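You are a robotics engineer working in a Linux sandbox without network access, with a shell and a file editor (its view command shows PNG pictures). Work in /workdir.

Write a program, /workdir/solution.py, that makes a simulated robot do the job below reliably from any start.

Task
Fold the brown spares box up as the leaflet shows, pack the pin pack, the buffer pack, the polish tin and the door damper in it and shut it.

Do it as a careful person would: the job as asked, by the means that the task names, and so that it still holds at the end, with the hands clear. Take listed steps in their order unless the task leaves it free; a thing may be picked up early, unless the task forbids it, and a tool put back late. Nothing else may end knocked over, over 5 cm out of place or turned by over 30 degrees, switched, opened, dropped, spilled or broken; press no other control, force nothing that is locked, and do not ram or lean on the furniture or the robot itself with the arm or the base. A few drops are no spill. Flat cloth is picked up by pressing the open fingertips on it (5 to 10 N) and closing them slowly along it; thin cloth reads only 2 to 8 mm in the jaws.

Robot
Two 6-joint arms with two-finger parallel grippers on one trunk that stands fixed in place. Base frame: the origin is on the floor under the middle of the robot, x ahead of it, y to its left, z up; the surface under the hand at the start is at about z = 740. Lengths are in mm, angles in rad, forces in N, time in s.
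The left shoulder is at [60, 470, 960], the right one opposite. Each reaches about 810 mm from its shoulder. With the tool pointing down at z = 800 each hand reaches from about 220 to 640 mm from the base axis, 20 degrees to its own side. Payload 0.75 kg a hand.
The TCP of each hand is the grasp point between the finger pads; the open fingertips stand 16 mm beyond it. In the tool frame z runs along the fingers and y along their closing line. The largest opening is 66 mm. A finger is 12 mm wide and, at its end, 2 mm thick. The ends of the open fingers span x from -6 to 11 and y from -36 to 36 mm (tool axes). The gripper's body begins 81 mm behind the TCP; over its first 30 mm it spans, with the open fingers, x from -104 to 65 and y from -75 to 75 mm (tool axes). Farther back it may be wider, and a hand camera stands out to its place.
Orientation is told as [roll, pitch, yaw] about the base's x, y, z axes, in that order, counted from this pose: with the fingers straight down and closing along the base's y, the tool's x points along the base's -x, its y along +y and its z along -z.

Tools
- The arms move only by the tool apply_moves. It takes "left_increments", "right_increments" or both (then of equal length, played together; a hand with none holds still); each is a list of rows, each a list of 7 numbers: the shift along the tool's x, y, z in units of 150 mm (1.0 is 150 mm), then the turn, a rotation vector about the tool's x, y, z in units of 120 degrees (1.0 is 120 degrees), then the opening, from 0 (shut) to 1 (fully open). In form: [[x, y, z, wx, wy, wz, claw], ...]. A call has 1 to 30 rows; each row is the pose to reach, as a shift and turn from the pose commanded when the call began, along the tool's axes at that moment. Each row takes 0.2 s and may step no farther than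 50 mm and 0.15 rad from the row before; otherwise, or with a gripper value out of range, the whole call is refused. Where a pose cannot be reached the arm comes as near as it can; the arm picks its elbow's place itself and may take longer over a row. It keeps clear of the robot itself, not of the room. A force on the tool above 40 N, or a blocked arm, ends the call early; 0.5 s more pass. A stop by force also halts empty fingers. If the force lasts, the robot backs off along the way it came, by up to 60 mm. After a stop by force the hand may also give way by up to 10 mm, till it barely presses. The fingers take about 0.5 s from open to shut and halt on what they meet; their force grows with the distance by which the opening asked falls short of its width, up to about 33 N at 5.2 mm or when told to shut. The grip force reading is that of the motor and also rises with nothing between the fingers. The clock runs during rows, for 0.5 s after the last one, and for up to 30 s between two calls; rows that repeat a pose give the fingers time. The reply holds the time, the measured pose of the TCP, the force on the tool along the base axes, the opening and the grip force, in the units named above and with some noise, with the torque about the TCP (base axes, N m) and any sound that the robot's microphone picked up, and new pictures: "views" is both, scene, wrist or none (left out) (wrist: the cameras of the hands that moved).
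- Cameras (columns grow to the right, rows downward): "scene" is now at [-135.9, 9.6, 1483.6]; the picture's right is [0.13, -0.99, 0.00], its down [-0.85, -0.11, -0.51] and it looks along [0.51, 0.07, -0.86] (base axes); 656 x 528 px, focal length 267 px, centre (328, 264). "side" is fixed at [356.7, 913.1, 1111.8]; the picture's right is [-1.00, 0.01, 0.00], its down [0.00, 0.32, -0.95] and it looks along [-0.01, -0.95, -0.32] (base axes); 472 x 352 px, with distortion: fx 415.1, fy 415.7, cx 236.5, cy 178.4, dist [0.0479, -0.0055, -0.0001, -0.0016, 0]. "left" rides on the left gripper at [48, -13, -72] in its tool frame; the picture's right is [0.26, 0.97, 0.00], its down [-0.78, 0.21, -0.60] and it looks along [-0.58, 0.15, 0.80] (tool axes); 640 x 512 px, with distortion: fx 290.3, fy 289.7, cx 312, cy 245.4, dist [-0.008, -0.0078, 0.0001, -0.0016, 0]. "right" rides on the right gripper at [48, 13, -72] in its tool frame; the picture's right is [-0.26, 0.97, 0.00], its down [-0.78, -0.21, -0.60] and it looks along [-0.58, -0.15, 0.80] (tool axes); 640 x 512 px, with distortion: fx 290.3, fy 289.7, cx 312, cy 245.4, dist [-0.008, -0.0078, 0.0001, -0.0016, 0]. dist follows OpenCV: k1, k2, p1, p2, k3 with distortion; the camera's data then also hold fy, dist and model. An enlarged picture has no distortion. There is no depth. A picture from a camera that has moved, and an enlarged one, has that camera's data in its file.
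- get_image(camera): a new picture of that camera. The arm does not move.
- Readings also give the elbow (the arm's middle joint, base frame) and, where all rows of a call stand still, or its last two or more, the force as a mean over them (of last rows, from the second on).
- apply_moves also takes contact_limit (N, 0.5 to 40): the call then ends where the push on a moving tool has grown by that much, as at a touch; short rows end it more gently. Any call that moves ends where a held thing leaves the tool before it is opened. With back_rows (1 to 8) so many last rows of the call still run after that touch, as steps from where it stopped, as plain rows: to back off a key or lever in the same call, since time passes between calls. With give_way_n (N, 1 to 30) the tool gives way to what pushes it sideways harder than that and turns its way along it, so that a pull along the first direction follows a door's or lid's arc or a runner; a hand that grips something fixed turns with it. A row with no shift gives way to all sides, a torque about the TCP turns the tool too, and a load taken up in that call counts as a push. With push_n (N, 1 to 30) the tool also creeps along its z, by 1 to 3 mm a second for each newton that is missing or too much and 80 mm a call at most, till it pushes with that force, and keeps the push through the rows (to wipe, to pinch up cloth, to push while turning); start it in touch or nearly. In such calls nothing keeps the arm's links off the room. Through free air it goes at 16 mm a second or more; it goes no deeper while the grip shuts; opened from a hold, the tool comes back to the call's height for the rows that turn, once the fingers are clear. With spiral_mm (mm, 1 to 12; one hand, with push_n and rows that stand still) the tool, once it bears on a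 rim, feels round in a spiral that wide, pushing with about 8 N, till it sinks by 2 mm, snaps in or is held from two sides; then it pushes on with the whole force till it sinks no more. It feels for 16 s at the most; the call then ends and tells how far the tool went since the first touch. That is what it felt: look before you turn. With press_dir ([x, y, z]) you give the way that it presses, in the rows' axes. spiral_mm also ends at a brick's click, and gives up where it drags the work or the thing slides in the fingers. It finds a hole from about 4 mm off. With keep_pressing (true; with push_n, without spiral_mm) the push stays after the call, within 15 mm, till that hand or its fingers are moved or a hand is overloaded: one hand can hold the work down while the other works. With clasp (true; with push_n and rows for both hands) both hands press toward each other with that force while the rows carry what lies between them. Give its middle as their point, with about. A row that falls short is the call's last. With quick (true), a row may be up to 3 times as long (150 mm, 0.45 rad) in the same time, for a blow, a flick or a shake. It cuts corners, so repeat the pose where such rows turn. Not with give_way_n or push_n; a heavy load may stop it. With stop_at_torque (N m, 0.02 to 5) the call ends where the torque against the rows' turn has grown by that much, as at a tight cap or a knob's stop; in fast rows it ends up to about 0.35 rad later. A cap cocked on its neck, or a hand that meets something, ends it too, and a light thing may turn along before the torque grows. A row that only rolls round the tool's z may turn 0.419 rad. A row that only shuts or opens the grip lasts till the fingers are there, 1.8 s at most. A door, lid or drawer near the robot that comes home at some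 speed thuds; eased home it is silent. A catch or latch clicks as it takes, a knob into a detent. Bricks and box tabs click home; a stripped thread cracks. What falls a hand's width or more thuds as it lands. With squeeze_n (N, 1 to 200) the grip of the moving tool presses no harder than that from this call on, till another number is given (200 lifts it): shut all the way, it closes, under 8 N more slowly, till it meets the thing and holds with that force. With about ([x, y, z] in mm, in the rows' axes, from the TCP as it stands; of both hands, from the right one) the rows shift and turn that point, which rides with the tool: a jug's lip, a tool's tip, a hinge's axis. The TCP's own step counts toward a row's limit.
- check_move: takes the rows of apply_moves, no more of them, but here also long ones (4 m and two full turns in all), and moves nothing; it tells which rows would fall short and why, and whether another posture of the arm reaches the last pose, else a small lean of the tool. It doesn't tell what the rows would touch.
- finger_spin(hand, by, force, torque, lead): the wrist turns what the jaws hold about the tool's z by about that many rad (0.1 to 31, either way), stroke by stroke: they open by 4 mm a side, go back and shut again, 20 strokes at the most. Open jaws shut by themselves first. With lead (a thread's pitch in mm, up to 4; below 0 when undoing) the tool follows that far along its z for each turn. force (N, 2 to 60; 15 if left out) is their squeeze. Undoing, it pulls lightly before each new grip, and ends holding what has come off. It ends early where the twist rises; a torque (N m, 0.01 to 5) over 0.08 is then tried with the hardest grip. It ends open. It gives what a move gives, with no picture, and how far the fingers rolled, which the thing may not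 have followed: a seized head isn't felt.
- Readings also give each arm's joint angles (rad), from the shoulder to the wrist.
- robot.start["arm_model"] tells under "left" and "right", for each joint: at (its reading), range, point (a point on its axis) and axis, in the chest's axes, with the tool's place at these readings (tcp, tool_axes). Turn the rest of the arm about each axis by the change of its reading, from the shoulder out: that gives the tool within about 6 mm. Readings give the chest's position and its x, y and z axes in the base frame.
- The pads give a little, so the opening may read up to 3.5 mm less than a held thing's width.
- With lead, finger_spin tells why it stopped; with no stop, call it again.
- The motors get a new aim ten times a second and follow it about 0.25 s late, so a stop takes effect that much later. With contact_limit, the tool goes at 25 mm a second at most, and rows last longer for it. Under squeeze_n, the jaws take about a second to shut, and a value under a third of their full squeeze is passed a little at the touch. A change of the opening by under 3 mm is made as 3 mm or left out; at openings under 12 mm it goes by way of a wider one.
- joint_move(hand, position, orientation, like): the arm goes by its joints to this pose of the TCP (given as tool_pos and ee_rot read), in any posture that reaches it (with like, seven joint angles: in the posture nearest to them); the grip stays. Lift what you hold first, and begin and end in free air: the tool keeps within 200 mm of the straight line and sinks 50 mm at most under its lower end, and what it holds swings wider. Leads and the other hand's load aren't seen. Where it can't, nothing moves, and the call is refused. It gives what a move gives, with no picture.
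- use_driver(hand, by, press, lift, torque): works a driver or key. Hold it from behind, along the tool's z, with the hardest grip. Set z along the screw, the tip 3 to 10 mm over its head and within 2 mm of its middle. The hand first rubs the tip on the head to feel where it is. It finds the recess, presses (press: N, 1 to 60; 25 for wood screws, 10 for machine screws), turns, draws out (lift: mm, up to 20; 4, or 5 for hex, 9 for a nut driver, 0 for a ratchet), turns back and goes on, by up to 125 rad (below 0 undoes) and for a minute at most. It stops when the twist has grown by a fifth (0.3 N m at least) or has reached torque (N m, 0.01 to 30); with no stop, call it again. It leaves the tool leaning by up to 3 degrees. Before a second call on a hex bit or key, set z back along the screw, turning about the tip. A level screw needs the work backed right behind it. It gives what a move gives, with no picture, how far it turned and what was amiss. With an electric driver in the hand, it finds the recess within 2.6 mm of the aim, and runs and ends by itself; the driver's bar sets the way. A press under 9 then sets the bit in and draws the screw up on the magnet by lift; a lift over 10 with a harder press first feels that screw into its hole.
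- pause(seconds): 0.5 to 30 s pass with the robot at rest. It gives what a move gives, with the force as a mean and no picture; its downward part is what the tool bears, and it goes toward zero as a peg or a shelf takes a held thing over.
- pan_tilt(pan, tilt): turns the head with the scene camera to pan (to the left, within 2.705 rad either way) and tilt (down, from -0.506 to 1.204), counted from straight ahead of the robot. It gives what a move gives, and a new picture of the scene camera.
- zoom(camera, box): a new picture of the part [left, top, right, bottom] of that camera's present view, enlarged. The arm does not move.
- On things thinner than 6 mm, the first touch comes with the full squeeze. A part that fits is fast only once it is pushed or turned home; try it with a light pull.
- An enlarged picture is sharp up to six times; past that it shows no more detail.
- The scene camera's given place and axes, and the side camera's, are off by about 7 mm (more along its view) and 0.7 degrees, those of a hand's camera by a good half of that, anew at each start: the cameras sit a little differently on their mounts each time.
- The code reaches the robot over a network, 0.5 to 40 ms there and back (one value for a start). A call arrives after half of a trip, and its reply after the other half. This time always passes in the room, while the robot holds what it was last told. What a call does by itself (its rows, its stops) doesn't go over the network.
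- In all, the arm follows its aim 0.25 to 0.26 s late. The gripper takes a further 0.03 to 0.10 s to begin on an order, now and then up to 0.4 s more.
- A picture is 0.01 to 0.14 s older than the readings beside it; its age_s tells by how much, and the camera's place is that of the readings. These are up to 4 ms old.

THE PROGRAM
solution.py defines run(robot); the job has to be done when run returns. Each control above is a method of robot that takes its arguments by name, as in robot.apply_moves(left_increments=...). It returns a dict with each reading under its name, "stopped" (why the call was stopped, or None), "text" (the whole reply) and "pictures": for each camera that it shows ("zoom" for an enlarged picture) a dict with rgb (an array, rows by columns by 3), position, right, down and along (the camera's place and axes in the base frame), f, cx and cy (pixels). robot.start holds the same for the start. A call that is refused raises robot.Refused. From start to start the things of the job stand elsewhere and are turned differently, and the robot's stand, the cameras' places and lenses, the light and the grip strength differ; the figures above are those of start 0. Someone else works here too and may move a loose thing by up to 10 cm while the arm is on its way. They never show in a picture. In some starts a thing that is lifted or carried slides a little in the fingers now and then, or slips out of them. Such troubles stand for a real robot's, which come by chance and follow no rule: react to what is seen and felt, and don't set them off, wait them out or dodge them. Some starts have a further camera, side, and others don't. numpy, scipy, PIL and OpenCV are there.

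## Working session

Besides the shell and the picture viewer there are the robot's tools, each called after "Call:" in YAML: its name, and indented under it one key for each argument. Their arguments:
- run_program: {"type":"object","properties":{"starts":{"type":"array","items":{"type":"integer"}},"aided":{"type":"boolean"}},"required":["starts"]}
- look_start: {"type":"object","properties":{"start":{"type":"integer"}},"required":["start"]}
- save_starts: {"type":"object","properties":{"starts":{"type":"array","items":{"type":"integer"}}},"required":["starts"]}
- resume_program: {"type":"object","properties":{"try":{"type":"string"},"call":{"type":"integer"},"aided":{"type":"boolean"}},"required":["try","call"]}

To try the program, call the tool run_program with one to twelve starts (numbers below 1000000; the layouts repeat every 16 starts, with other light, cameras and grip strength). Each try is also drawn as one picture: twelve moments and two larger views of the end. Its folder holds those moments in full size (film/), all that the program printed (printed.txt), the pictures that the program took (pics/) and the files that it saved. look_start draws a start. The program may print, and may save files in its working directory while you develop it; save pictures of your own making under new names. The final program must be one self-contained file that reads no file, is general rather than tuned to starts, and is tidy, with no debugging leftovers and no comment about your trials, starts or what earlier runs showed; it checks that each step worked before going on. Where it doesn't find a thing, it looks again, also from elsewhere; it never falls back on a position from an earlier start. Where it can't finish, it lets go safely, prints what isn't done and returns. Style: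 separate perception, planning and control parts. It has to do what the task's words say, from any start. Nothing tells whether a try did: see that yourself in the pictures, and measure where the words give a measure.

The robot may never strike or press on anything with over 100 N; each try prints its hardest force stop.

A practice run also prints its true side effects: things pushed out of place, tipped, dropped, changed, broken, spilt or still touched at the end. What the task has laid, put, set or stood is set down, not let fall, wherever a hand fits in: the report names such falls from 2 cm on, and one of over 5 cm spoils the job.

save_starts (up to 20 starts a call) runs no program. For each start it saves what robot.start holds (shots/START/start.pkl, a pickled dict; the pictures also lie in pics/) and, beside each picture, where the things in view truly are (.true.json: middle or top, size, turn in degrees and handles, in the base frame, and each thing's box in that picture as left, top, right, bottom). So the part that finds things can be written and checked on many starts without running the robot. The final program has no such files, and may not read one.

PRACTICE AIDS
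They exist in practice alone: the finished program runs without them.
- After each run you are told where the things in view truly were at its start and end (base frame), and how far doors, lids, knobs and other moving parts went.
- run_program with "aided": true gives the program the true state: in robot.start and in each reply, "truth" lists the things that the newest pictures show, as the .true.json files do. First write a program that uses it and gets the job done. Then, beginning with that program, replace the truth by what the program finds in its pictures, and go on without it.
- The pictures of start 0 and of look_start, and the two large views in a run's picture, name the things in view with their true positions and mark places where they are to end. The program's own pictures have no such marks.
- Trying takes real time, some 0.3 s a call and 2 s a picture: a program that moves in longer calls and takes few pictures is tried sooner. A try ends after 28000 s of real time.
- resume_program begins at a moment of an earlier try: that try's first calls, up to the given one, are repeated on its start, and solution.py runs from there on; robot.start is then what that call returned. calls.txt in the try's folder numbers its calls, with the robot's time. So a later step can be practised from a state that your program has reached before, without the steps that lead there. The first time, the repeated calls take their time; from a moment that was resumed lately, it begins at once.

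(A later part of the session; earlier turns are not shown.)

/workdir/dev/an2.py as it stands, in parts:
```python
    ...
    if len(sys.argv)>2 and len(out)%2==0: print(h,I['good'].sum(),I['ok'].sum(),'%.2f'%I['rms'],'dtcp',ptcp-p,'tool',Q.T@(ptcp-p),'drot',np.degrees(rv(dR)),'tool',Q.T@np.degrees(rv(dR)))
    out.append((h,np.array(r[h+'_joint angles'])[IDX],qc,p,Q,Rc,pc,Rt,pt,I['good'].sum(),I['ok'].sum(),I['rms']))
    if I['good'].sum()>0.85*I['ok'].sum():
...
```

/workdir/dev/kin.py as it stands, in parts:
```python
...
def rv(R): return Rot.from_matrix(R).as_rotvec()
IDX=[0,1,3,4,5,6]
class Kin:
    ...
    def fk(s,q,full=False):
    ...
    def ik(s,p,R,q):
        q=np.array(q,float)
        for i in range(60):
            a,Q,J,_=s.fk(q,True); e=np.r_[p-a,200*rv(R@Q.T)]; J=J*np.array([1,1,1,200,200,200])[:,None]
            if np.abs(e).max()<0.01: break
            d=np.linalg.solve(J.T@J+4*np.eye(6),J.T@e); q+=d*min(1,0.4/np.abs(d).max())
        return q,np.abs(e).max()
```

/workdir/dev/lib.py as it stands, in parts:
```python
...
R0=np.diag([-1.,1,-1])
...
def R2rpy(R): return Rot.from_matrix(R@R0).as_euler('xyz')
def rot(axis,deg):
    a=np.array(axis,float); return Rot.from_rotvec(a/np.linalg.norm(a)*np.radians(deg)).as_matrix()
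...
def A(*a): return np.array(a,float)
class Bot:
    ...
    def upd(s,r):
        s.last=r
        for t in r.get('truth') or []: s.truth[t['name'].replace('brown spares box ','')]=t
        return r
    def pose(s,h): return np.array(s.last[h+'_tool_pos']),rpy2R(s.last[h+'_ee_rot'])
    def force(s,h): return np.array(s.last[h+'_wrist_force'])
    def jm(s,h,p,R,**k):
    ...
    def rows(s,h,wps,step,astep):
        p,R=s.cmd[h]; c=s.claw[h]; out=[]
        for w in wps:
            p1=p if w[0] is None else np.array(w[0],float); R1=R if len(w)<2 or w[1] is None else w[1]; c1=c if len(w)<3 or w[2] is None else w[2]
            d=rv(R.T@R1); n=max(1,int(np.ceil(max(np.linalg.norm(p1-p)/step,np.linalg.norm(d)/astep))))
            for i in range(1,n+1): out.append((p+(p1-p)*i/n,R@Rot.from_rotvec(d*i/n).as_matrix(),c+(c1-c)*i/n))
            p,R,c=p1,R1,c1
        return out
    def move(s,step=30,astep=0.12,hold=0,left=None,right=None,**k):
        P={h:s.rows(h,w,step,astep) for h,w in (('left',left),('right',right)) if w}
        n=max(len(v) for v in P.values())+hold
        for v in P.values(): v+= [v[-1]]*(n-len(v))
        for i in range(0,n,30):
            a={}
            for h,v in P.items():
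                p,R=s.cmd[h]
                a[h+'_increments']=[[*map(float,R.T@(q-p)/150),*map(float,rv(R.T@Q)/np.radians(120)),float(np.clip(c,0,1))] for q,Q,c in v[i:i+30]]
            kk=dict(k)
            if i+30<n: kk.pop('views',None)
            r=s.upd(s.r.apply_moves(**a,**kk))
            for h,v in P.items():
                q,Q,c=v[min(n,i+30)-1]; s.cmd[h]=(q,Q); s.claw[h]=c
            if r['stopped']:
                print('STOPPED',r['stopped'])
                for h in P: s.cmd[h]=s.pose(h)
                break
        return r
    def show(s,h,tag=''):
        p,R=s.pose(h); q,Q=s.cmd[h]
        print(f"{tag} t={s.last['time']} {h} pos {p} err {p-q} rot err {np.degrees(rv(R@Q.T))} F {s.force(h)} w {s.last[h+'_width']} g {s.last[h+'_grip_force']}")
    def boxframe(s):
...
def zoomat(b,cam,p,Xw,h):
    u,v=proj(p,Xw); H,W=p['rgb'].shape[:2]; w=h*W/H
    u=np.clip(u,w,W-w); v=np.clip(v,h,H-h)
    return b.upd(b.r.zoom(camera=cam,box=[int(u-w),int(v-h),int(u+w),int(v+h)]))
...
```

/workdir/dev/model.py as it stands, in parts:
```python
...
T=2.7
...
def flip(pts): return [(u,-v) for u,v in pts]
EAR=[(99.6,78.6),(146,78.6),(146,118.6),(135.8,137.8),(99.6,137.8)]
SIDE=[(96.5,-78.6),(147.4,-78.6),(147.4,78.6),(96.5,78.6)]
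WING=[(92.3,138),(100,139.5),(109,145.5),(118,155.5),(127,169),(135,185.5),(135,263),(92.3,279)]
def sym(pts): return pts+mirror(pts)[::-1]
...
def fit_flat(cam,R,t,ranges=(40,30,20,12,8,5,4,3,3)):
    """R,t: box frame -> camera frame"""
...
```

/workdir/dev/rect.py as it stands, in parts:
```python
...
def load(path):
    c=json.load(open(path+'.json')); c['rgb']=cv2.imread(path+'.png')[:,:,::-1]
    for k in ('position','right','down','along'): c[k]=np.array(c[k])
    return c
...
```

```bash
cd /workdir
python3 - <<'EOF'
import re
s=open('/workdir/dev/model.py').read()
s=s.replace("EAR=[(99.6,78.6),(146,78.6),(146,118.6),(135.8,137.8),(99.6,137.8)]","EAR=[(99.6,78.6),(145.6,78.6),(145.6,118.3),(135.6,137.3),(99.6,137.3)]")
s=s.replace("WING=[(92.3,138),(100,139.5),(109,145.5),(118,155.5),(127,169),(135,185.5),(135,263),(92.3,279)]","WING=[(92.3,138.8),(99.8,140.4),(108.7,146),(117.8,155.8),(126.7,169.2),(135,186.2),(135,263),(92.3,279)]")
open('/workdir/dev/model.py','w').write(s)
EOF
cat > dev/ctl.py <<'EOF'
import numpy as np, pickle
from lib import *
from kin import *
class Arm:
    def __init__(s,start,h,dq=None):
        s.h=h; s.K=Kin(start,h); s.dq=np.zeros(6) if dq is None else np.array(dq)/1000
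        s.lo=A(-3.5,-42,-10,-3,-6,-6)/1000; s.hi=A(3.5,-3,4,5,6,4)/1000
        s.read(start); s.qc=s.q.copy(); s.claw=min(66,start[h+'_width']); s.goal=s.pose()
    def read(s,r):
        h=s.h; q=np.array(r[h+'_joint angles'])[IDX]
        s.q=q; s.F=np.array(r[h+'_wrist_force']); s.w=r[h+'_width']; s.g=r[h+'_grip_force']
    def pose(s): return s.K.fk(s.q+s.dq)
    def pt(s,t):
        p,R=s.pose(); return p+R@t
    def joints(s,p,R,seed=None):
        q,e=s.K.ik(p,R,(s.q if seed is None else seed)+s.dq)
        if e>1: print('IK fails',s.h,p,e)
        return q-s.dq
class Ctl:
    def __init__(s,robot,cal={}):
        s.r=robot; s.a={h:Arm(robot.start,h,cal.get(h)) for h in ('left','right')}; s.L=s.a['left']; s.R=s.a['right']
        s.truth={}; s.log=[]; s.upd(robot.start)
    def upd(s,r):
        s.last=r
        if 'left_joint angles' in r:
            for a in s.a.values(): a.read(r)
        for t in r.get('truth') or []: s.truth[t['name'].replace('brown spares box ','')]=t
        return r
    angles=Bot.angles
    def jm(s,h,p,R,seed=None):
        a=s.a[h]; q=a.joints(p,R,A(0.7,0.33,1.72,0,0.89,0) if seed is None else seed); p1,R1=a.K.fk(q)
        s.upd(s.r.joint_move(hand=h,position=[float(v) for v in p1],orientation=[float(v) for v in R2rpy(R1)],like=[*map(float,q[:2]),0,*map(float,q[2:])]))
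        a.qc=q; a.goal=(p,R)
    def plan(s,a,wps,step,astep,extra=None):
        p,R=a.goal; c=a.claw; rows=[]; qp=a.q.copy(); qc=a.qc.copy(); qd=qp
        for w in wps:
            p1=p if w[0] is None else np.array(w[0],float); R1=R if len(w)<2 or w[1] is None else w[1]; c1=c if len(w)<3 or w[2] is None else w[2]
            d=rv(R.T@R1); n=max(1,int(np.ceil(max(np.linalg.norm(p1-p)/step,np.linalg.norm(d)/astep))))
            for i in range(1,n+1):
                qd=a.joints(p+(p1-p)*i/n,R@Rot.from_rotvec(d*i/n).as_matrix(),qd)
                e=qd-qp; mv=np.abs(e)>A(1,1,1.5,3,3,4)/1000
                new=np.where(mv,qd+np.where(e>0,a.hi,a.lo),qc)
                if mv[1] and abs(new[1]-qc[1]-e[1])>0.015:
                    pre=qc.copy(); pre[1]=new[1]-e[1]; rows.append((pre,rows[-1][1] if rows else c))
                qc=new; qp=np.where(mv,qd,qp); rows.append((qc,c+(c1-c)*i/n))
            p,R,c=p1,R1,c1
        a.goal=(p,R)
        return rows
    def send(s,P,hold=0,**k):
        for h in P:
            a=s.a[h]; out=[]; q0,c0=a.qc,a.claw
            for q,c in P[h]:
                (p,R),(p1,R1)=a.K.fk(q0),a.K.fk(q); n=int(np.ceil(max(np.linalg.norm(p1-p)/46,np.linalg.norm(rv(R.T@R1))/0.14,1e-3)))
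                out+=[(q0+(q-q0)*i/n,c0+(c-c0)*i/n) for i in range(1,n+1)]; q0,c0=q,c
            P[h]=out
        n=max(len(v) for v in P.values())+hold
        for v in P.values(): v+=[v[-1]]*(n-len(v))
        for i in range(0,n,30):
            arg={}
            for h,v in P.items():
                a=s.a[h]; p,R=a.K.fk(a.qc); rows=[]
                for q,c in v[i:i+30]:
                    p1,R1=a.K.fk(q); rows.append([*map(float,R.T@(p1-p)/150),*map(float,rv(R.T@R1)/np.radians(120)),float(np.clip(c/66,0,1))])
                arg[h+'_increments']=rows
            kk=dict(k)
            if i+30<n: kk.pop('views',None)
            q0={h:s.a[h].q for h in P}
            r=s.upd(s.r.apply_moves(**arg,**kk))
            for h,v in P.items():
                a=s.a[h]; a.qc,a.claw=v[min(n,i+30)-1]
                s.log.append((h,q0[h],a.q,a.qc,a.F,r[h+'_moment']))
            if r['stopped']:
                print('STOPPED',r['stopped'])
                for h in P: a=s.a[h]; a.qc=a.q.copy(); a.goal=a.pose()
                break
        return r
    def move(s,left=None,right=None,step=20,astep=0.1,**k):
        return s.send({h:s.plan(s.a[h],w,step,astep) for h,w in (('left',left),('right',right)) if w},**k)
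    def settle(s,*hs,n=4,tol=1.0,learn=True):
        for i in range(n):
            P={}
            for h in hs:
                a=s.a[h]; e=a.joints(*a.goal)-a.q
                if np.linalg.norm(a.pt(A(0,0,16))-a.goal[0]-a.goal[1]@A(0,0,16))<tol: continue
                mv=np.abs(e)>A(1,1,1.5,3,3,6)/1000; now=a.qc-a.q
                off=np.where(e>0,np.maximum(a.hi,now),np.minimum(a.lo,now))
                P[h]=[(np.where(mv,a.q+off+e,a.qc),a.claw)]
            if not P: break
            s.send(P)
    def show(s,h,tag=''):
        a=s.a[h]; p,R=a.pose(); q,Q=a.goal
        print(f"{tag} {h[0]} err {p-q} rot {np.degrees(rv(R@Q.T))} e {np.round(1000*(a.qc-a.q))} F {a.F} w {a.w}")
CAL11={'left':[8.6,-6.8,11.6,0,-21.9,-50],'right':[8.2,2.7,6.4,-14.8,-16.5,0]}
EOF
cat > solution.py <<'EOF'
import sys; sys.path.insert(0,'/workdir/dev')
from ctl import *
def run(robot):
    b=Ctl(robot,CAL11)
    c,B=A(358.9,10.4,740),rot(Z,178.4)
    W=lambda u,v,z: c+B@A(u,v,z)
    U,V=B[:,0],B[:,1]
    RL=rot(X,-20)@rot(Z,90)@R0
    RR=rot(Y,5)@rot(X,20)@rot(Z,-92)@R0
    tipL=A(8,0,16)
    pl=lambda z: W(0,-45,z)-RL@tipL
    sy=1 if (RR@Y)@U<0 else -1
    tipR=A(-3,sy*33,16)
    pr=lambda u,z: W(u,20,z)-RR@tipR
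    b.jm('left',pl(120),RL); b.jm('right',pr(-158,120),RR)
    b.move(left=[(pl(20),)],right=[(pr(-158,20),)]); b.show('left');b.show('right')
    b.settle('left','right'); b.show('left');b.show('right')
    b.move(left=[(pl(-12),)],right=[(pr(-158,0),)],step=5); b.show('left');b.show('right')
    p=b.upd(robot.get_image(camera='side'))['pictures']['side']
    def ang(tag=''):
        zoomat(b,'side',p,W(-100,0,40),50); print(tag,'side',b.angles().get('left side'),'tip',B.T@(b.R.pt(tipR)-c),b.R.F,np.round(1000*(b.R.qc-b.R.q)),b.truth['brown spares box']['centre'],b.truth['brown spares box']['yaw'])
    b.move(right=[(pr(-143,0),)],step=3); ang()
    arc=lambda a,r: pr(-96.5-r*np.cos(np.radians(a)),r*np.sin(np.radians(a)))
    for a in (10,20,30,45,60):
        b.move(right=[(arc(a,45),)],step=3); ang(a)
    b.move(right=[(arc(60,62),)],step=3); ang('off')
    pickle.dump(b.log,open('log.pkl','wb'))
EOF
```

```text
(no output)
```

Call:
run_program:
  starts: [11]
  aided: true

```text
start 11: the program ran to its end; ended at 21 s after 23 calls; force stops 0; side effects: spares box is still touched; picture: runs/008_start11/film.png
truly, at the start (base frame, mm): brown spares box middle [359.0, 10.0, 741.0], turned 178.0 degrees; pin pack middle [294.0, 256.0, 750.0], turned 78.0 degrees; brown spares box inside top [359.0, 9.0, 743.0], turned 178.0 degrees; buffer pack middle [474.0, 258.0, 749.0], turned 151.0 degrees; polish tin middle [575.0, 207.0, 749.0], turned -77.0 degrees; door damper middle [378.0, 284.0, 748.0], turned -62.0 degrees; brown spares box back wall middle [356.0, -97.0, 741.0], turned to -0.0 degrees (shut 90.0, open 0.0); brown spares box right side middle [237.0, 14.0, 741.0], turned to 0.0 degrees (shut 90.0, open 0.0); brown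 spares box front wall middle [362.0, 118.0, 741.0], turned to -0.0 degrees (shut 90.0, open 0.0); brown spares box left side middle [481.0, 7.0, 741.0], turned to 0.0 degrees (shut 90.0, open 0.0); brown spares box right back ear middle [234.0, -93.0, 741.0], turned to 0.0 degrees (shut 90.0, open 0.0); brown spares box wall top middle [363.0, 146.0, 741.0], turned to -0.0 degrees (shut 90.0, open 0.0); brown spares box left back ear middle [478.0, -100.0, 741.0], turned to 0.0 degrees (shut 90.0, open 0.0); brown spares box right front ear middle [240.0, 121.0, 741.0], turned to -0.0 degrees (shut 90.0, open 0.0); brown spares box left front ear middle [484.0, 114.0, 741.0], turned to -0.0 degrees (shut 90.0, open 0.0); brown spares box inner wall middle [363.0, 175.0, 741.0], turned to -0.0 degrees (shut 90.0, open 0.0)
truly, at the end (base frame, mm): brown spares box middle [361.0, -3.0, 741.0], turned 176.0 degrees; pin pack middle [294.0, 256.0, 750.0], turned 78.0 degrees; brown spares box inside top [361.0, -5.0, 743.0], turned 176.0 degrees; buffer pack middle [474.0, 258.0, 749.0], turned 151.0 degrees; polish tin middle [575.0, 207.0, 749.0], turned -77.0 degrees; door damper middle [378.0, 284.0, 748.0], turned -62.0 degrees; brown spares box front wall middle [369.0, 104.0, 742.0], turned to 0.0 degrees (shut 90.0, open 0.0); brown spares box left side middle [483.0, -12.0, 742.0], turned to 0.1 degrees (shut 90.0, open 0.0); brown spares box wall top middle [371.0, 133.0, 742.0], turned to -0.0 degrees (shut 90.0, open 0.0); brown spares box inner wall middle [374.0, 161.0, 742.0], turned to -0.0 degrees (shut 90.0, open 0.0); brown spares box left back ear middle [474.0, -119.0, 742.0], turned to 0.0 degrees (shut 90.0, open 0.0); brown spares box right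 front ear middle [247.0, 114.0, 742.0], turned to 0.0 degrees (shut 90.0, open 0.0); brown spares box left front ear middle [491.0, 95.0, 742.0], turned to 0.0 degrees (shut 90.0, open 0.0); brown spares box right side middle [239.0, 6.0, 742.0], turned to 0.0 degrees (shut 90.0, open 0.0); brown spares box back wall middle [353.0, -110.0, 741.0], turned to 0.0 degrees (shut 90.0, open 0.0); brown spares box right back ear middle [231.0, -100.0, 742.0], turned to 0.0 degrees (shut 90.0, open 0.0)
truly, parts that move: brown spares box back wall turns from 90 (shut) to 0 (open) degrees: -0 at the start, -0 to -0 on the way, 0 at the end; brown spares box right side turns from 90 (shut) to 0 (open) degrees: 0 at the start, 0 to 0 on the way, 0 at the end; brown spares box front wall turns from 90 (shut) to 0 (open) degrees: -0 at the start, -0 to -0 on the way, 0 at the end; brown spares box left side turns from 90 (shut) to 0 (open) degrees: 0 at the start, 0 to 8.9 on the way, 0.1 at the end; brown spares box right back ear turns from 90 (shut) to 0 (open) degrees: 0 at the start, 0 to 0 on the way, 0 at the end; brown spares box wall top turns from 90 (shut) to 0 (open) degrees: -0 at the start, -0 to -0 on the way, -0 at the end; brown spares box left back ear turns from 90 (shut) to 0 (open) degrees: 0 at the start, 0 to 0 on the way, 0 at the end; brown spares box right front ear turns from 90 (shut) to 0 (open) degrees: -0 at the start, -0 to -0 on the way, 0 at the end
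 l err [-1.4 -0.9 -0.8] rot [ 0.1 -0.2 -0.4] e [-1. -4.  4.  8. -4. -4.] F [ 1.  -0.1  2.4] w 66.0
 r err [-0.2 -1.4 -4.3] rot [-0.4  0.3  0.3] e [ -2. -14.  13.   7. -13.  -3.] F [1.1 1.3 1. ] w 66.0
 l err [ 0.1  1.4 -1.5] rot [0.3 0.3 0.2] e [-2. -6.  6.  9.  1. -1.] F [ 1.1 -1.   2.3] w 66.0
 r err [-0.5 -0.4  0.2] rot [-0.   0.1  0. ] e [ -3. -67.  23.   4. -17.  -5.] F [ 8.4  6.8 -2.2] w 66.0
 l err [ 3.5 -7.6 19.4] rot [-1.6 -0.9 -0.2] e [  1.  33.  -3.  -1. -17.  -5.] F [-6.7 10.5 24.5] w 66.0
 r err [ 3.3 -2.2 -0.7] rot [ 0.1 -0.3 -0.2] e [  2.  -3. -12.   7.   1.  -3.] F [1.8 0.3 2. ] w 66.0
 side 0.0 tip [-151.2   26.1   -2.3] [12.8  4.9 -3. ] [ 17. -47.   6.  11.   2.  -2.] [364.0, 0.0, 741.0] 178.0
10 side 3.8 tip [-149.    29.8    0.3] [14.8  4.5 -2.9] [ 20. -55.   6.  17.   8.  -3.] [363.0, -1.0, 741.0] 177.0
20 side 8.9 tip [-148.4   32.     5.6] [13.   2.  -4.8] [ 25. -59.   9.  17.   4.  -4.] [362.0, -2.0, 741.0] 176.0
30 side 0.1 tip [-131.6   20.2   13.1] [ 5.9  5.8 -2.8] [  1. -57.   3.   2.   4.   1.] [361.0, -3.0, 741.0] 176.0
45 side 0.1 tip [-125.3   21.9   22.1] [ 6.8  7.2 -1.6] [  2. -60.   8.  -3. -12.   1.] [361.0, -3.0, 741.0] 176.0
60 side 0.1 tip [-116.6   22.1   29.7] [ 6.3  5.9 -2.4] [  2. -56.   3.  -1.  -7.   0.] [361.0, -3.0, 741.0] 176.0
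off side 0.1 tip [-126.1   23.4   47. ] [-5.4 -6.1  0.1] [ -1. -10. -18.  -4.   5.   3.] [361.0, -3.0, 741.0] 176.0
```

```bash
cd /workdir; cat > solution.py <<'EOF'
import sys; sys.path.insert(0,'/workdir/dev')
from ctl import *
def run(robot):
    b=Ctl(robot)
    rng=np.random.default_rng(0)
    # free: several reaches
    for x,y,z in ((300,280,900),(380,160,860),(430,110,830),(500,140,820)):
        RL=rot(X,-15)@rot(Z,-45)@R0; RR=rot(X,15)@rot(Z,45)@R0
        b.jm('left',A(x,y,z),RL); b.jm('right',A(x,-y,z),RR)
        q0={h:a.qc.copy() for h,a in b.a.items()}
        for d in (-1,-1.15,-1.3,0,0.15,0.3,-1,-1.15,0,0.15):
            b.send({h:[(q0[h]+d*A(.03,.09,.05,.05,.05,.05)+A(0,0,0,0,0,0),66)] for h in q0})
    n=len(b.log)
    b.jm('left',A(330,250,900),R0)
    R=rot(Z,10)@R0
    b.jm('right',A(400,-400,850),R)
    b.move(right=[(A(400,-400,775),R,0)]); b.move(right=[(A(400,-400,742),)],step=5)
    n2=len(b.log); q0=b.R.qc.copy()
    for j,amp in enumerate((0.02,0.04,0.025,0.08,0.05,0.1)):
        for d in (0.33,0.66,1,0.66,0.33,0,-0.33,-0.66,-1,-0.66,-0.33,0):
            b.send({'right':[(q0+np.eye(6)[j]*amp*d,0)]},hold=2)
    b.move(right=[(A(400,-400,850),)])
    pickle.dump((robot.start['arm_model'],b.log,n,n2),open('log.pkl','wb'))
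EOF
cat > dev/an4.py <<'EOF'
import sys; sys.path.insert(0,'/workdir/dev')
from ctl import *
def grav(K,q):
    p,R,J,P=K.fk(q,True); Ax=J[3:].T
    ms=[(1,(P[1]+P[2])/2,0.8),(2,(P[2]+P[3])/2,0.4),(3,(P[3]+P[4])/2,0.25),(4,P[5],0.1),(5,p+R@A(-15,0,-110),0.6)]
    return np.array([sum(Ax[j]@np.cross((c-P[j])/1000,[0,0,-9.81*w]) for k,c,w in ms if k>=j) for j in range(6)])
for d in sys.argv[1:]:
    m,log,n,n2=pickle.load(open(d+'/log.pkl','rb'))
    K={h:Kin({'arm_model':m},h) for h in ('left','right')}
    tq=lambda l:-K[l[0]].fk(l[2],True)[2].T@np.r_[l[4]/1000,l[5]]
    for h in K:
        L=[l for l in log[:n] if l[0]==h]
        for i in range(0,len(L),10):
            G=L[i:i+10]; e=np.array([l[3]-l[2] for l in G])*1000; t=np.array([tq(l) for l in G])
            print(h[0],'g',grav(K[h],G[0][2])[1:5],'lo',e[[1,2,7]].mean(0).round(),'hi',e[[4,5,9]].mean(0).round(),'tlo',t[[1,2,7]].mean(0)[:3],'thi',t[[4,5,9]].mean(0)[:3])
    if d==sys.argv[1]:
      for j in range(6):
        G=log[n2+12*j:n2+12*j+12]
        print(j,'e',np.round([1000*(l[3]-l[2])[j] for l in G]).astype(int),'t',np.round([100*tq(l)[j] for l in G]).astype(int))
EOF
```

```text
(no output)
```

Call:
run_program:
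  starts: [11,4]

```text
start 11: the program ran to its end; ended at 132 s after 125 calls; force stops 1, the hardest at 48 N; side effects: none; picture: runs/009_start11/film.png
truly, at the start (base frame, mm): brown spares box middle [359.0, 10.0, 741.0], turned 178.0 degrees; pin pack middle [294.0, 256.0, 750.0], turned 78.0 degrees; brown spares box inside top [359.0, 9.0, 743.0], turned 178.0 degrees; buffer pack middle [474.0, 258.0, 749.0], turned 151.0 degrees; polish tin middle [575.0, 207.0, 749.0], turned -77.0 degrees; door damper middle [378.0, 284.0, 748.0], turned -62.0 degrees; brown spares box back wall middle [356.0, -97.0, 741.0], turned to -0.0 degrees (shut 90.0, open 0.0); brown spares box right side middle [237.0, 14.0, 741.0], turned to 0.0 degrees (shut 90.0, open 0.0); brown spares box front wall middle [362.0, 118.0, 741.0], turned to -0.0 degrees (shut 90.0, open 0.0); brown spares box left side middle [481.0, 7.0, 741.0], turned to 0.0 degrees (shut 90.0, open 0.0); brown spares box right back ear middle [234.0, -93.0, 741.0], turned to 0.0 degrees (shut 90.0, open 0.0); brown spares box wall top middle [363.0, 146.0, 741.0], turned to -0.0 degrees (shut 90.0, open 0.0); brown spares box left back ear middle [478.0, -100.0, 741.0], turned to 0.0 degrees (shut 90.0, open 0.0); brown spares box right front ear middle [240.0, 121.0, 741.0], turned to -0.0 degrees (shut 90.0, open 0.0); brown spares box left front ear middle [484.0, 114.0, 741.0], turned to -0.0 degrees (shut 90.0, open 0.0); brown spares box inner wall middle [363.0, 175.0, 741.0], turned to -0.0 degrees (shut 90.0, open 0.0)
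truly, at the end (base frame, mm): brown spares box middle [359.0, 10.0, 741.0], turned 178.0 degrees; pin pack middle [294.0, 256.0, 750.0], turned 78.0 degrees; brown spares box inside top [359.0, 9.0, 743.0], turned 178.0 degrees; buffer pack middle [474.0, 258.0, 749.0], turned 151.0 degrees; polish tin middle [575.0, 207.0, 749.0], turned -77.0 degrees; door damper middle [378.0, 284.0, 748.0], turned -62.0 degrees; brown spares box lid flap middle [350.0, -296.0, 741.0], turned to 0.0 degrees (shut 90.0, open 0.0); brown spares box inner wall middle [363.0, 175.0, 741.0], turned to -0.0 degrees (shut 90.0, open 0.0); brown spares box wall top middle [363.0, 146.0, 741.0], turned to -0.0 degrees (shut 90.0, open 0.0); brown spares box front wall middle [362.0, 118.0, 741.0], turned to -0.0 degrees (shut 90.0, open 0.0); brown spares box right front ear middle [240.0, 121.0, 741.0], turned to -0.0 degrees (shut 90.0, open 0.0); brown spares box left lid wing middle [464.0, -205.0, 741.0], turned to 0.0 degrees (shut 90.0, open 0.0); brown spares box lid middle [353.0, -199.0, 741.0], turned to 0.0 degrees (shut 90.0, open 0.0); brown spares box left front ear middle [484.0, 114.0, 741.0], turned to -0.0 degrees (shut 90.0, open 0.0); brown spares box right lid wing middle [241.0, -199.0, 741.0], turned to 0.0 degrees (shut 90.0, open 0.0); brown spares box right side middle [237.0, 14.0, 741.0], turned to 0.0 degrees (shut 90.0, open 0.0)
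truly, parts that move: brown spares box back wall turns from 90 (shut) to 0 (open) degrees: -0 at the start, -0 to -0 on the way, -0 at the end; brown spares box right side turns from 90 (shut) to 0 (open) degrees: 0 at the start, 0 to 0 on the way, 0 at the end; brown spares box front wall turns from 90 (shut) to 0 (open) degrees: -0 at the start, -0 to -0 on the way, -0 at the end; brown spares box left side turns from 90 (shut) to 0 (open) degrees: 0 at the start, 0 to 0 on the way, 0 at the end; brown spares box right back ear turns from 90 (shut) to 0 (open) degrees: 0 at the start, 0 to 0 on the way, 0 at the end; brown spares box wall top turns from 90 (shut) to 0 (open) degrees: -0 at the start, -0 to -0 on the way, -0 at the end; brown spares box left back ear turns from 90 (shut) to 0 (open) degrees: 0 at the start, 0 to 0 on the way, 0 at the end; brown spares box right front ear turns from 90 (shut) to 0 (open) degrees: -0 at the start, -0 to -0 on the way, -0 at the end
STOPPED stopped in row 7 (right hand): the force on the tool passed its limit at 48 N (the readings are from after the stop); the commanded pose is now the measured one

start 4: the program ran to its end; ended at 138 s after 125 calls; force stops 1, the hardest at 56 N; side effects: none; picture: runs/009_start4/film.png
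truly, at the start (base frame, mm): brown spares box middle [395.0, -44.0, 741.0], turned 160.0 degrees; pin pack middle [475.0, 360.0, 750.0], turned 58.0 degrees; brown spares box inside top [394.0, -46.0, 743.0], turned 160.0 degrees; buffer pack middle [547.0, 159.0, 749.0], turned 21.0 degrees; polish tin middle [581.0, 347.0, 749.0], turned -162.0 degrees; door damper middle [348.0, 187.0, 748.0], turned -25.0 degrees; brown spares box right side middle [280.0, -2.0, 741.0], turned to 0.0 degrees (shut 90.0, open 0.0); brown spares box front wall middle [432.0, 56.0, 741.0], turned to -0.0 degrees (shut 90.0, open 0.0); brown spares box back wall middle [357.0, -145.0, 741.0], turned to -0.0 degrees (shut 90.0, open 0.0); brown spares box right front ear middle [317.0, 99.0, 741.0], turned to -0.0 degrees (shut 90.0, open 0.0); brown spares box right back ear middle [243.0, -102.0, 741.0], turned to 0.0 degrees (shut 90.0, open 0.0); brown spares box wall top middle [442.0, 83.0, 741.0], turned to -0.0 degrees (shut 90.0, open 0.0); brown spares box inner wall middle [451.0, 110.0, 741.0], turned to -0.0 degrees (shut 90.0, open 0.0); brown spares box left side middle [509.0, -87.0, 741.0], turned to 0.0 degrees (shut 90.0, open 0.0); brown spares box left front ear middle [546.0, 14.0, 741.0], turned to -0.0 degrees (shut 90.0, open 0.0); brown spares box left back ear middle [472.0, -187.0, 741.0], turned to 0.0 degrees (shut 90.0, open 0.0)
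truly, at the end (base frame, mm): brown spares box middle [395.0, -44.0, 741.0], turned 160.0 degrees; pin pack middle [475.0, 360.0, 750.0], turned 58.0 degrees; brown spares box inside top [394.0, -46.0, 743.0], turned 160.0 degrees; buffer pack middle [547.0, 159.0, 749.0], turned 21.0 degrees; polish tin middle [581.0, 347.0, 749.0], turned -162.0 degrees; door damper middle [348.0, 187.0, 748.0], turned -25.0 degrees; brown spares box left lid wing middle [426.0, -282.0, 741.0], turned to 0.0 degrees (shut 90.0, open 0.0); brown spares box lid flap middle [288.0, -332.0, 741.0], turned to 0.0 degrees (shut 90.0, open 0.0); brown spares box lid middle [322.0, -241.0, 741.0], turned to -0.0 degrees (shut 90.0, open 0.0); brown spares box right front ear middle [317.0, 99.0, 741.0], turned to -0.0 degrees (shut 90.0, open 0.0); brown spares box inner wall middle [451.0, 110.0, 741.0], turned to -0.0 degrees (shut 90.0, open 0.0); brown spares box left back ear middle [472.0, -187.0, 741.0], turned to 0.0 degrees (shut 90.0, open 0.0); brown spares box wall top middle [442.0, 83.0, 741.0], turned to -0.0 degrees (shut 90.0, open 0.0); brown spares box front wall middle [432.0, 56.0, 741.0], turned to -0.0 degrees (shut 90.0, open 0.0); brown spares box back wall middle [357.0, -145.0, 741.0], turned to -0.0 degrees (shut 90.0, open 0.0); brown spares box right lid wing middle [216.0, -205.0, 741.0], turned to 0.0 degrees (shut 90.0, open 0.0)
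truly, parts that move: brown spares box right side turns from 90 (shut) to 0 (open) degrees: 0 at the start, 0 to 0 on the way, 0 at the end; brown spares box front wall turns from 90 (shut) to 0 (open) degrees: -0 at the start, -0 to -0 on the way, -0 at the end; brown spares box back wall turns from 90 (shut) to 0 (open) degrees: -0 at the start, -0 to -0 on the way, -0 at the end; brown spares box right front ear turns from 90 (shut) to 0 (open) degrees: -0 at the start, -0 to -0 on the way, -0 at the end; brown spares box right back ear turns from 90 (shut) to 0 (open) degrees: 0 at the start, 0 to 0 on the way, 0 at the end; brown spares box wall top turns from 90 (shut) to 0 (open) degrees: -0 at the start, -0 to -0 on the way, -0 at the end; brown spares box inner wall turns from 90 (shut) to 0 (open) degrees: -0 at the start, -0 to -0 on the way, -0 at the end; brown spares box left side turns from 90 (shut) to 0 (open) degrees: 0 at the start, 0 to 0 on the way, 0 at the end
STOPPED stopped in row 7 (right hand): the force on the tool passed its limit at 56 N (the readings are from after the stop); the commanded pose is now the measured one
```

```bash
cd /workdir; python3 dev/an4.py runs/009_start11 runs/009_start4
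```

```text
l g [ 3.1  2.9 -0.1  0.2] lo [ -2. -26.  -9.   4. -10.  -9.] hi [ 3. -3.  4.  3.  3.  1.] tlo [-0.  -1.  -0.9] thi [-0.1  0.6  0.7]
l g [ 5.5  2.9 -0.1  0.2] lo [ -4. -40. -12.   3.  -3.  -2.] hi [ 3. -4.  8.  7. -2.  2.] tlo [-0.2 -1.  -0.4] thi [0.3 0.6 0.4]
l g [ 6.6  3.  -0.1  0.2] lo [ -1. -41. -21.  -2.   1.  -0.] hi [ 1. -3. -4.  4.  6.  1.] tlo [-0.  -1.  -0.3] thi [0.4 0.6 0.4]
l g [ 7.3  3.1 -0.1  0.2] lo [ -4. -52.  -3.   1. -10.  -8.] hi [ 2. -7.  2.  4.  2.  4.] tlo [-0.2 -0.9 -0.1] thi [0.4 0.8 0.5]
r g [ 3.1  2.9 -0.1  0.2] lo [ -6. -33.  -8.   3.  -5. -10.] hi [-1.  3.  4.  6. -0. -4.] tlo [ 0.  -0.6 -0.2] thi [-0.1  0.5  0.6]
r g [ 5.5  2.9 -0.1  0.2] lo [ -2. -42. -13.   2.  -4.  -6.] hi [ 2. -4.  1.  2.  8.  4.] tlo [ 0.1 -0.6 -0. ] thi [-0.1  0.9  0.7]
r g [ 6.6  3.  -0.1  0.2] lo [ -2. -44. -19.   1.  -4.  -5.] hi [ 1.  0. -5.  2.  6.  4.] tlo [ 0.  -1.  -0.4] thi [0.1 0.7 0.5]
r g [ 7.3  3.1 -0.1  0.2] lo [ -4. -53. -12.  -0.  -3.  -4.] hi [ 1. -6. -2.  5.  8.  4.] tlo [ 0.1 -0.9 -0.2] thi [-0.1  0.7  0.5]
0 e [ 0  3  1 -4 -2 -2 -7 -8 -6  1  2  2] t [  0  40 -23 -19  -3 -22 -22 -20 -29  13  22 -20]
1 e [ 18  30  44  30  17   4  -9 -12  -8   7  20  25] t [  18  170  398  145   99    0 -143  -45  -41  -32   18   67]
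2 e [ -2  -4  -1  -9  -9  -9 -10 -10 -16  -7   1  -2] t [  58   29   59  -52 -153 -123  -65 -106 -117  -64   57   39]
3 e [ 2  2  7  2 -4  7  2 -4  2  6  5  4] t [  5  -4  -2  -4  -9  -3   3   1 -10   7  15  -8]
4 e [ -1  -2  -1 -18 -15  -3  -7 -14 -10  -2  -5   2] t [ -1  -2   7 -55 -20  24  10   9   3  22   7   7]
5 e [ -4 -16  -8 -19 -23 -17 -12 -19  -4 -14   7  -3] t [ 0 -2 -4 -2 -4  0  1  1  4 -1  1  0]
l g [ 3.1  2.9 -0.1  0.2] lo [ -2. -28. -15.  -2.  -6.   0.] hi [3. 1. 2. 2. 5. 4.] tlo [-0.  -0.9 -0.8] thi [0.  0.5 0.5]
l g [ 5.5  3.  -0.1  0.2] lo [ -4. -41. -13.   3.  -9.  -5.] hi [ 4. -1. -5. -0.  5.  6.] tlo [ 0.  -1.3 -0.7] thi [0.1 0.6 0.4]
l g [ 6.7  3.  -0.1  0.2] lo [ -4. -48. -12.   3. -10.  -9.] hi [ 3. -3. -4.  4.  5.  4.] tlo [ 0.1 -1.3 -0.9] thi [0.2 0.5 0.3]
l g [ 7.3  3.1 -0.1  0.2] lo [ -3. -51. -10.  -1.  -5.  -4.] hi [ 2. -2. -4.  3.  7.  5.] tlo [-0.1 -1.2 -0.5] thi [0.1 0.9 0.6]
r g [ 3.1  2.9 -0.1  0.2] lo [ -3. -23. -15.  -0.  -7.  -3.] hi [5. 3. 2. 6. 1. 4.] tlo [-0.3 -0.8 -0.7] thi [-0.1  0.5  0.6]
r g [ 5.5  2.9 -0.1  0.2] lo [ -1. -38. -16.  -4.  -4.   2.] hi [ 4. -3. -5.  4.  8.  5.] tlo [-0.1 -0.9 -0.5] thi [0.1 0.6 0.5]
r g [ 6.7  3.  -0.1  0.2] lo [ -3. -48. -13.  -1.  -3.   2.] hi [ 3. -7.  3.  1.  2.  4.] tlo [-0.1 -1.2 -0.6] thi [0.1 0.9 0.9]
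r g [ 7.2  3.1 -0.1  0.2] lo [ -2. -46. -13.  -1.  -9.  -3.] hi [ 2. -4. -2.  5.  6.  0.] tlo [-0.2 -1.2 -0.6] thi [0.5 0.6 0.5]
```

```bash
cd /workdir
python3 - <<'EOF'
s=open('/workdir/dev/ctl.py').read()
s=s.replace("""        s.lo=A(-3.5,-42,-10,-3,-6,-6)/1000; s.hi=A(3.5,-3,4,5,6,4)/1000
""","")
s=s.replace("""    def pose(s): return s.K.fk(s.q+s.dq)
""","""        s.M=np.array(r[h+'_moment'])
    def band(s,q):
        p,R,J,P=s.K.fk(q,True); Ax=J[3:].T
        ms=[(1,(P[1]+P[2])/2,0.8),(2,(P[2]+P[3])/2,0.4),(3,(P[3]+P[4])/2,0.25),(4,P[5],0.1),(5,p+R@A(-15,0,-110),0.6)]
        g=[sum(Ax[j]@np.cross((c-P[j])/1000,[0,0,-9.81*w]) for k,c,w in ms if k>=j) for j in (1,2)]
        return A(-3,-9-5.7*g[0],-3-3.3*g[1],-2,-6,-5)/1000, A(3,-3,0,4,5,4)/1000
    @property
    def lo(s): return s.band(s.q)[0]
    @property
    def hi(s): return s.band(s.q)[1]
    def J(s):
        return s.K.fk(s.q+s.dq,True)[2]*A(1e-3,1e-3,1e-3,1,1,1)[:,None]
    def tau(s): return -s.J().T@np.r_[s.F,s.M]
    def pose(s): return s.K.fk(s.q+s.dq)
""")
s=s.replace("new=np.where(mv,qd+np.where(e>0,a.hi,a.lo),qc)","lo,hi=a.band(qd); new=np.where(mv,qd+np.where(e>0,hi,lo),qc)")
s=s.replace("""    def show(s,h,tag=''):""","""    def press(s,h,F,tip=A(0,0,16),n=6):
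        a=s.a[h]
        for i in range(n):
            p,R=a.pose(); want=a.J().T@np.r_[F,np.cross(R@tip/1000,F)]
            d=(want-a.tau())/KP*A(.5,.8,.6,.3,.5,0)
            s.send({h:[(a.qc+np.clip(d,-0.02,0.02),a.claw)]},hold=2)
            if abs(a.F[2]+F[2])<1.5 and np.linalg.norm(a.F[:2]+F[:2])<2.5: break
        a.goal=a.pose()
    def show(s,h,tag=''):""")
s+="KP=A(150,165,150,15,37,10)\n"
open('/workdir/dev/ctl.py','w').write(s)
EOF
cat > solution.py <<'EOF'
import sys; sys.path.insert(0,'/workdir/dev')
from ctl import *
def run(robot):
    b=Ctl(robot,CAL11)
    c,B=A(358.9,10.4,740),rot(Z,178.4)
    W=lambda u,v,z: c+B@A(u,v,z)
    U,V=B[:,0],B[:,1]
    RL=rot(X,-10)@rot(Z,-90)@R0
    tipL=A(-3,0,16)
    pl=lambda z: W(0,-10,z)-RL@tipL
    b.jm('left',pl(120),RL)
    b.move(left=[(pl(20),)]); b.move(left=[(pl(1),)],step=5); b.press('left',A(0,0,-20)); b.show('left')
    p=b.upd(robot.pan_tilt(pan=-0.5,tilt=1.0))['pictures']['scene']
    for tilt in (20,40,58):
        RR=rot(X,tilt)@rot(Z,-1.6)@R0
        tipR=A(2,-33,16)
        pr=lambda v,z: W(0,v,z)-RR@tipR
        b.jm('right',pr(345,80),RR)
        b.move(right=[(pr(345,10),)]); b.settle('right'); b.move(right=[(pr(345,-3),)],step=4)
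        def ang(tag=''):
            print(tilt,tag,'tip',B.T@(b.R.pt(tipR)-c),b.R.F,np.round(1000*(b.R.qc-b.R.q)),b.L.F)
        ang()
        for v in (334,328,323,318,313):
            b.move(right=[(pr(v,-3),)],step=4,hold=1); ang(v)
        b.move(right=[(None,)],views='wrist'); print(b.angles(),b.truth['brown spares box']['centre'])
        b.move(right=[(pr(350,0),),(pr(350,80),)])
EOF
```

```text
(no output)
```

Call:
run_program:
  starts: [11]
  aided: true

```text
start 11: the program crashed; ended at 0 s after 1 calls; force stops 0; side effects: none; picture: runs/010_start11/film.png
truly, at the start (base frame, mm): brown spares box middle [359.0, 10.0, 741.0], turned 178.0 degrees; pin pack middle [294.0, 256.0, 750.0], turned 78.0 degrees; brown spares box inside top [359.0, 9.0, 743.0], turned 178.0 degrees; buffer pack middle [474.0, 258.0, 749.0], turned 151.0 degrees; polish tin middle [575.0, 207.0, 749.0], turned -77.0 degrees; door damper middle [378.0, 284.0, 748.0], turned -62.0 degrees; brown spares box back wall middle [356.0, -97.0, 741.0], turned to -0.0 degrees (shut 90.0, open 0.0); brown spares box right side middle [237.0, 14.0, 741.0], turned to 0.0 degrees (shut 90.0, open 0.0); brown spares box front wall middle [362.0, 118.0, 741.0], turned to -0.0 degrees (shut 90.0, open 0.0); brown spares box left side middle [481.0, 7.0, 741.0], turned to 0.0 degrees (shut 90.0, open 0.0); brown spares box right back ear middle [234.0, -93.0, 741.0], turned to 0.0 degrees (shut 90.0, open 0.0); brown spares box wall top middle [363.0, 146.0, 741.0], turned to -0.0 degrees (shut 90.0, open 0.0); brown spares box left back ear middle [478.0, -100.0, 741.0], turned to 0.0 degrees (shut 90.0, open 0.0); brown spares box right front ear middle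 [240.0, 121.0, 741.0], turned to -0.0 degrees (shut 90.0, open 0.0); brown spares box left front ear middle [484.0, 114.0, 741.0], turned to -0.0 degrees (shut 90.0, open 0.0); brown spares box inner wall middle [363.0, 175.0, 741.0], turned to -0.0 degrees (shut 90.0, open 0.0)
truly, at the end (base frame, mm): brown spares box middle [359.0, 10.0, 741.0], turned 178.0 degrees; pin pack middle [294.0, 256.0, 750.0], turned 78.0 degrees; brown spares box inside top [359.0, 9.0, 743.0], turned 178.0 degrees; buffer pack middle [474.0, 258.0, 749.0], turned 151.0 degrees; polish tin middle [575.0, 207.0, 749.0], turned -77.0 degrees; door damper middle [378.0, 284.0, 748.0], turned -62.0 degrees; brown spares box back wall middle [356.0, -97.0, 741.0], turned to -0.0 degrees (shut 90.0, open 0.0); brown spares box right side middle [237.0, 14.0, 741.0], turned to 0.0 degrees (shut 90.0, open 0.0); brown spares box front wall middle [362.0, 118.0, 741.0], turned to -0.0 degrees (shut 90.0, open 0.0); brown spares box left side middle [481.0, 7.0, 741.0], turned to 0.0 degrees (shut 90.0, open 0.0); brown spares box right back ear middle [234.0, -93.0, 741.0], turned to 0.0 degrees (shut 90.0, open 0.0); brown spares box wall top middle [363.0, 146.0, 741.0], turned to -0.0 degrees (shut 90.0, open 0.0); brown spares box left back ear middle [478.0, -100.0, 741.0], turned to 0.0 degrees (shut 90.0, open 0.0); brown spares box right front ear middle [240.0, 121.0, 741.0], turned to -0.0 degrees (shut 90.0, open 0.0); brown spares box left front ear middle [484.0, 114.0, 741.0], turned to -0.0 degrees (shut 90.0, open 0.0); brown spares box inner wall middle [363.0, 175.0, 741.0], turned to -0.0 degrees (shut 90.0, open 0.0)
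truly, parts that move: brown spares box back wall turns from 90 (shut) to 0 (open) degrees: -0 at the start, -0 to -0 on the way, -0 at the end; brown spares box right side turns from 90 (shut) to 0 (open) degrees: 0 at the start, 0 to 0 on the way, 0 at the end; brown spares box front wall turns from 90 (shut) to 0 (open) degrees: -0 at the start, -0 to -0 on the way, -0 at the end; brown spares box left side turns from 90 (shut) to 0 (open) degrees: 0 at the start, 0 to 0 on the way, 0 at the end; brown spares box right back ear turns from 90 (shut) to 0 (open) degrees: 0 at the start, 0 to 0 on the way, 0 at the end; brown spares box wall top turns from 90 (shut) to 0 (open) degrees: -0 at the start, -0 to -0 on the way, -0 at the end; brown spares box left back ear turns from 90 (shut) to 0 (open) degrees: 0 at the start, 0 to 0 on the way, 0 at the end; brown spares box right front ear turns from 90 (shut) to 0 (open) degrees: -0 at the start, -0 to -0 on the way, -0 at the end
Traceback (most recent call last):
  File "solution.py", line 11, in run
    b.jm('left',pl(120),RL)
    ~~~~^^^^^^^^^^^^^^^^^^^
  File "/workdir/dev/ctl.py", line 44, in jm
    s.upd(s.r.joint_move(hand=h,position=[float(v) for v in p1],orientation=[float(v) for v in R2rpy(R1)],like=[*map(float,q[:2]),0,*map(float,q[2:])]))
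          ~~~~~~~~~~~~~~^^^^^^^^^^^^^^^^^^^^^^^^^^^^^^^^^^^^^^^^^^^^^^^^^^^^^^^^^^^^^^^^^^^^^^^^^^^^^^^^^^^^^^^^^^^^^^^^^^^^^^^^^^^^^^^^^^^^^^^^^^^^^^^
Refused: it found no way there; nothing moved
```

```bash
cd /workdir; sed -i "s|    b.jm('left',pl(120),RL)|    b.jm('right',A(350,-350,950),R0); b.jm('left',pl(120),RL)|" solution.py
```

```text
(no output)
```

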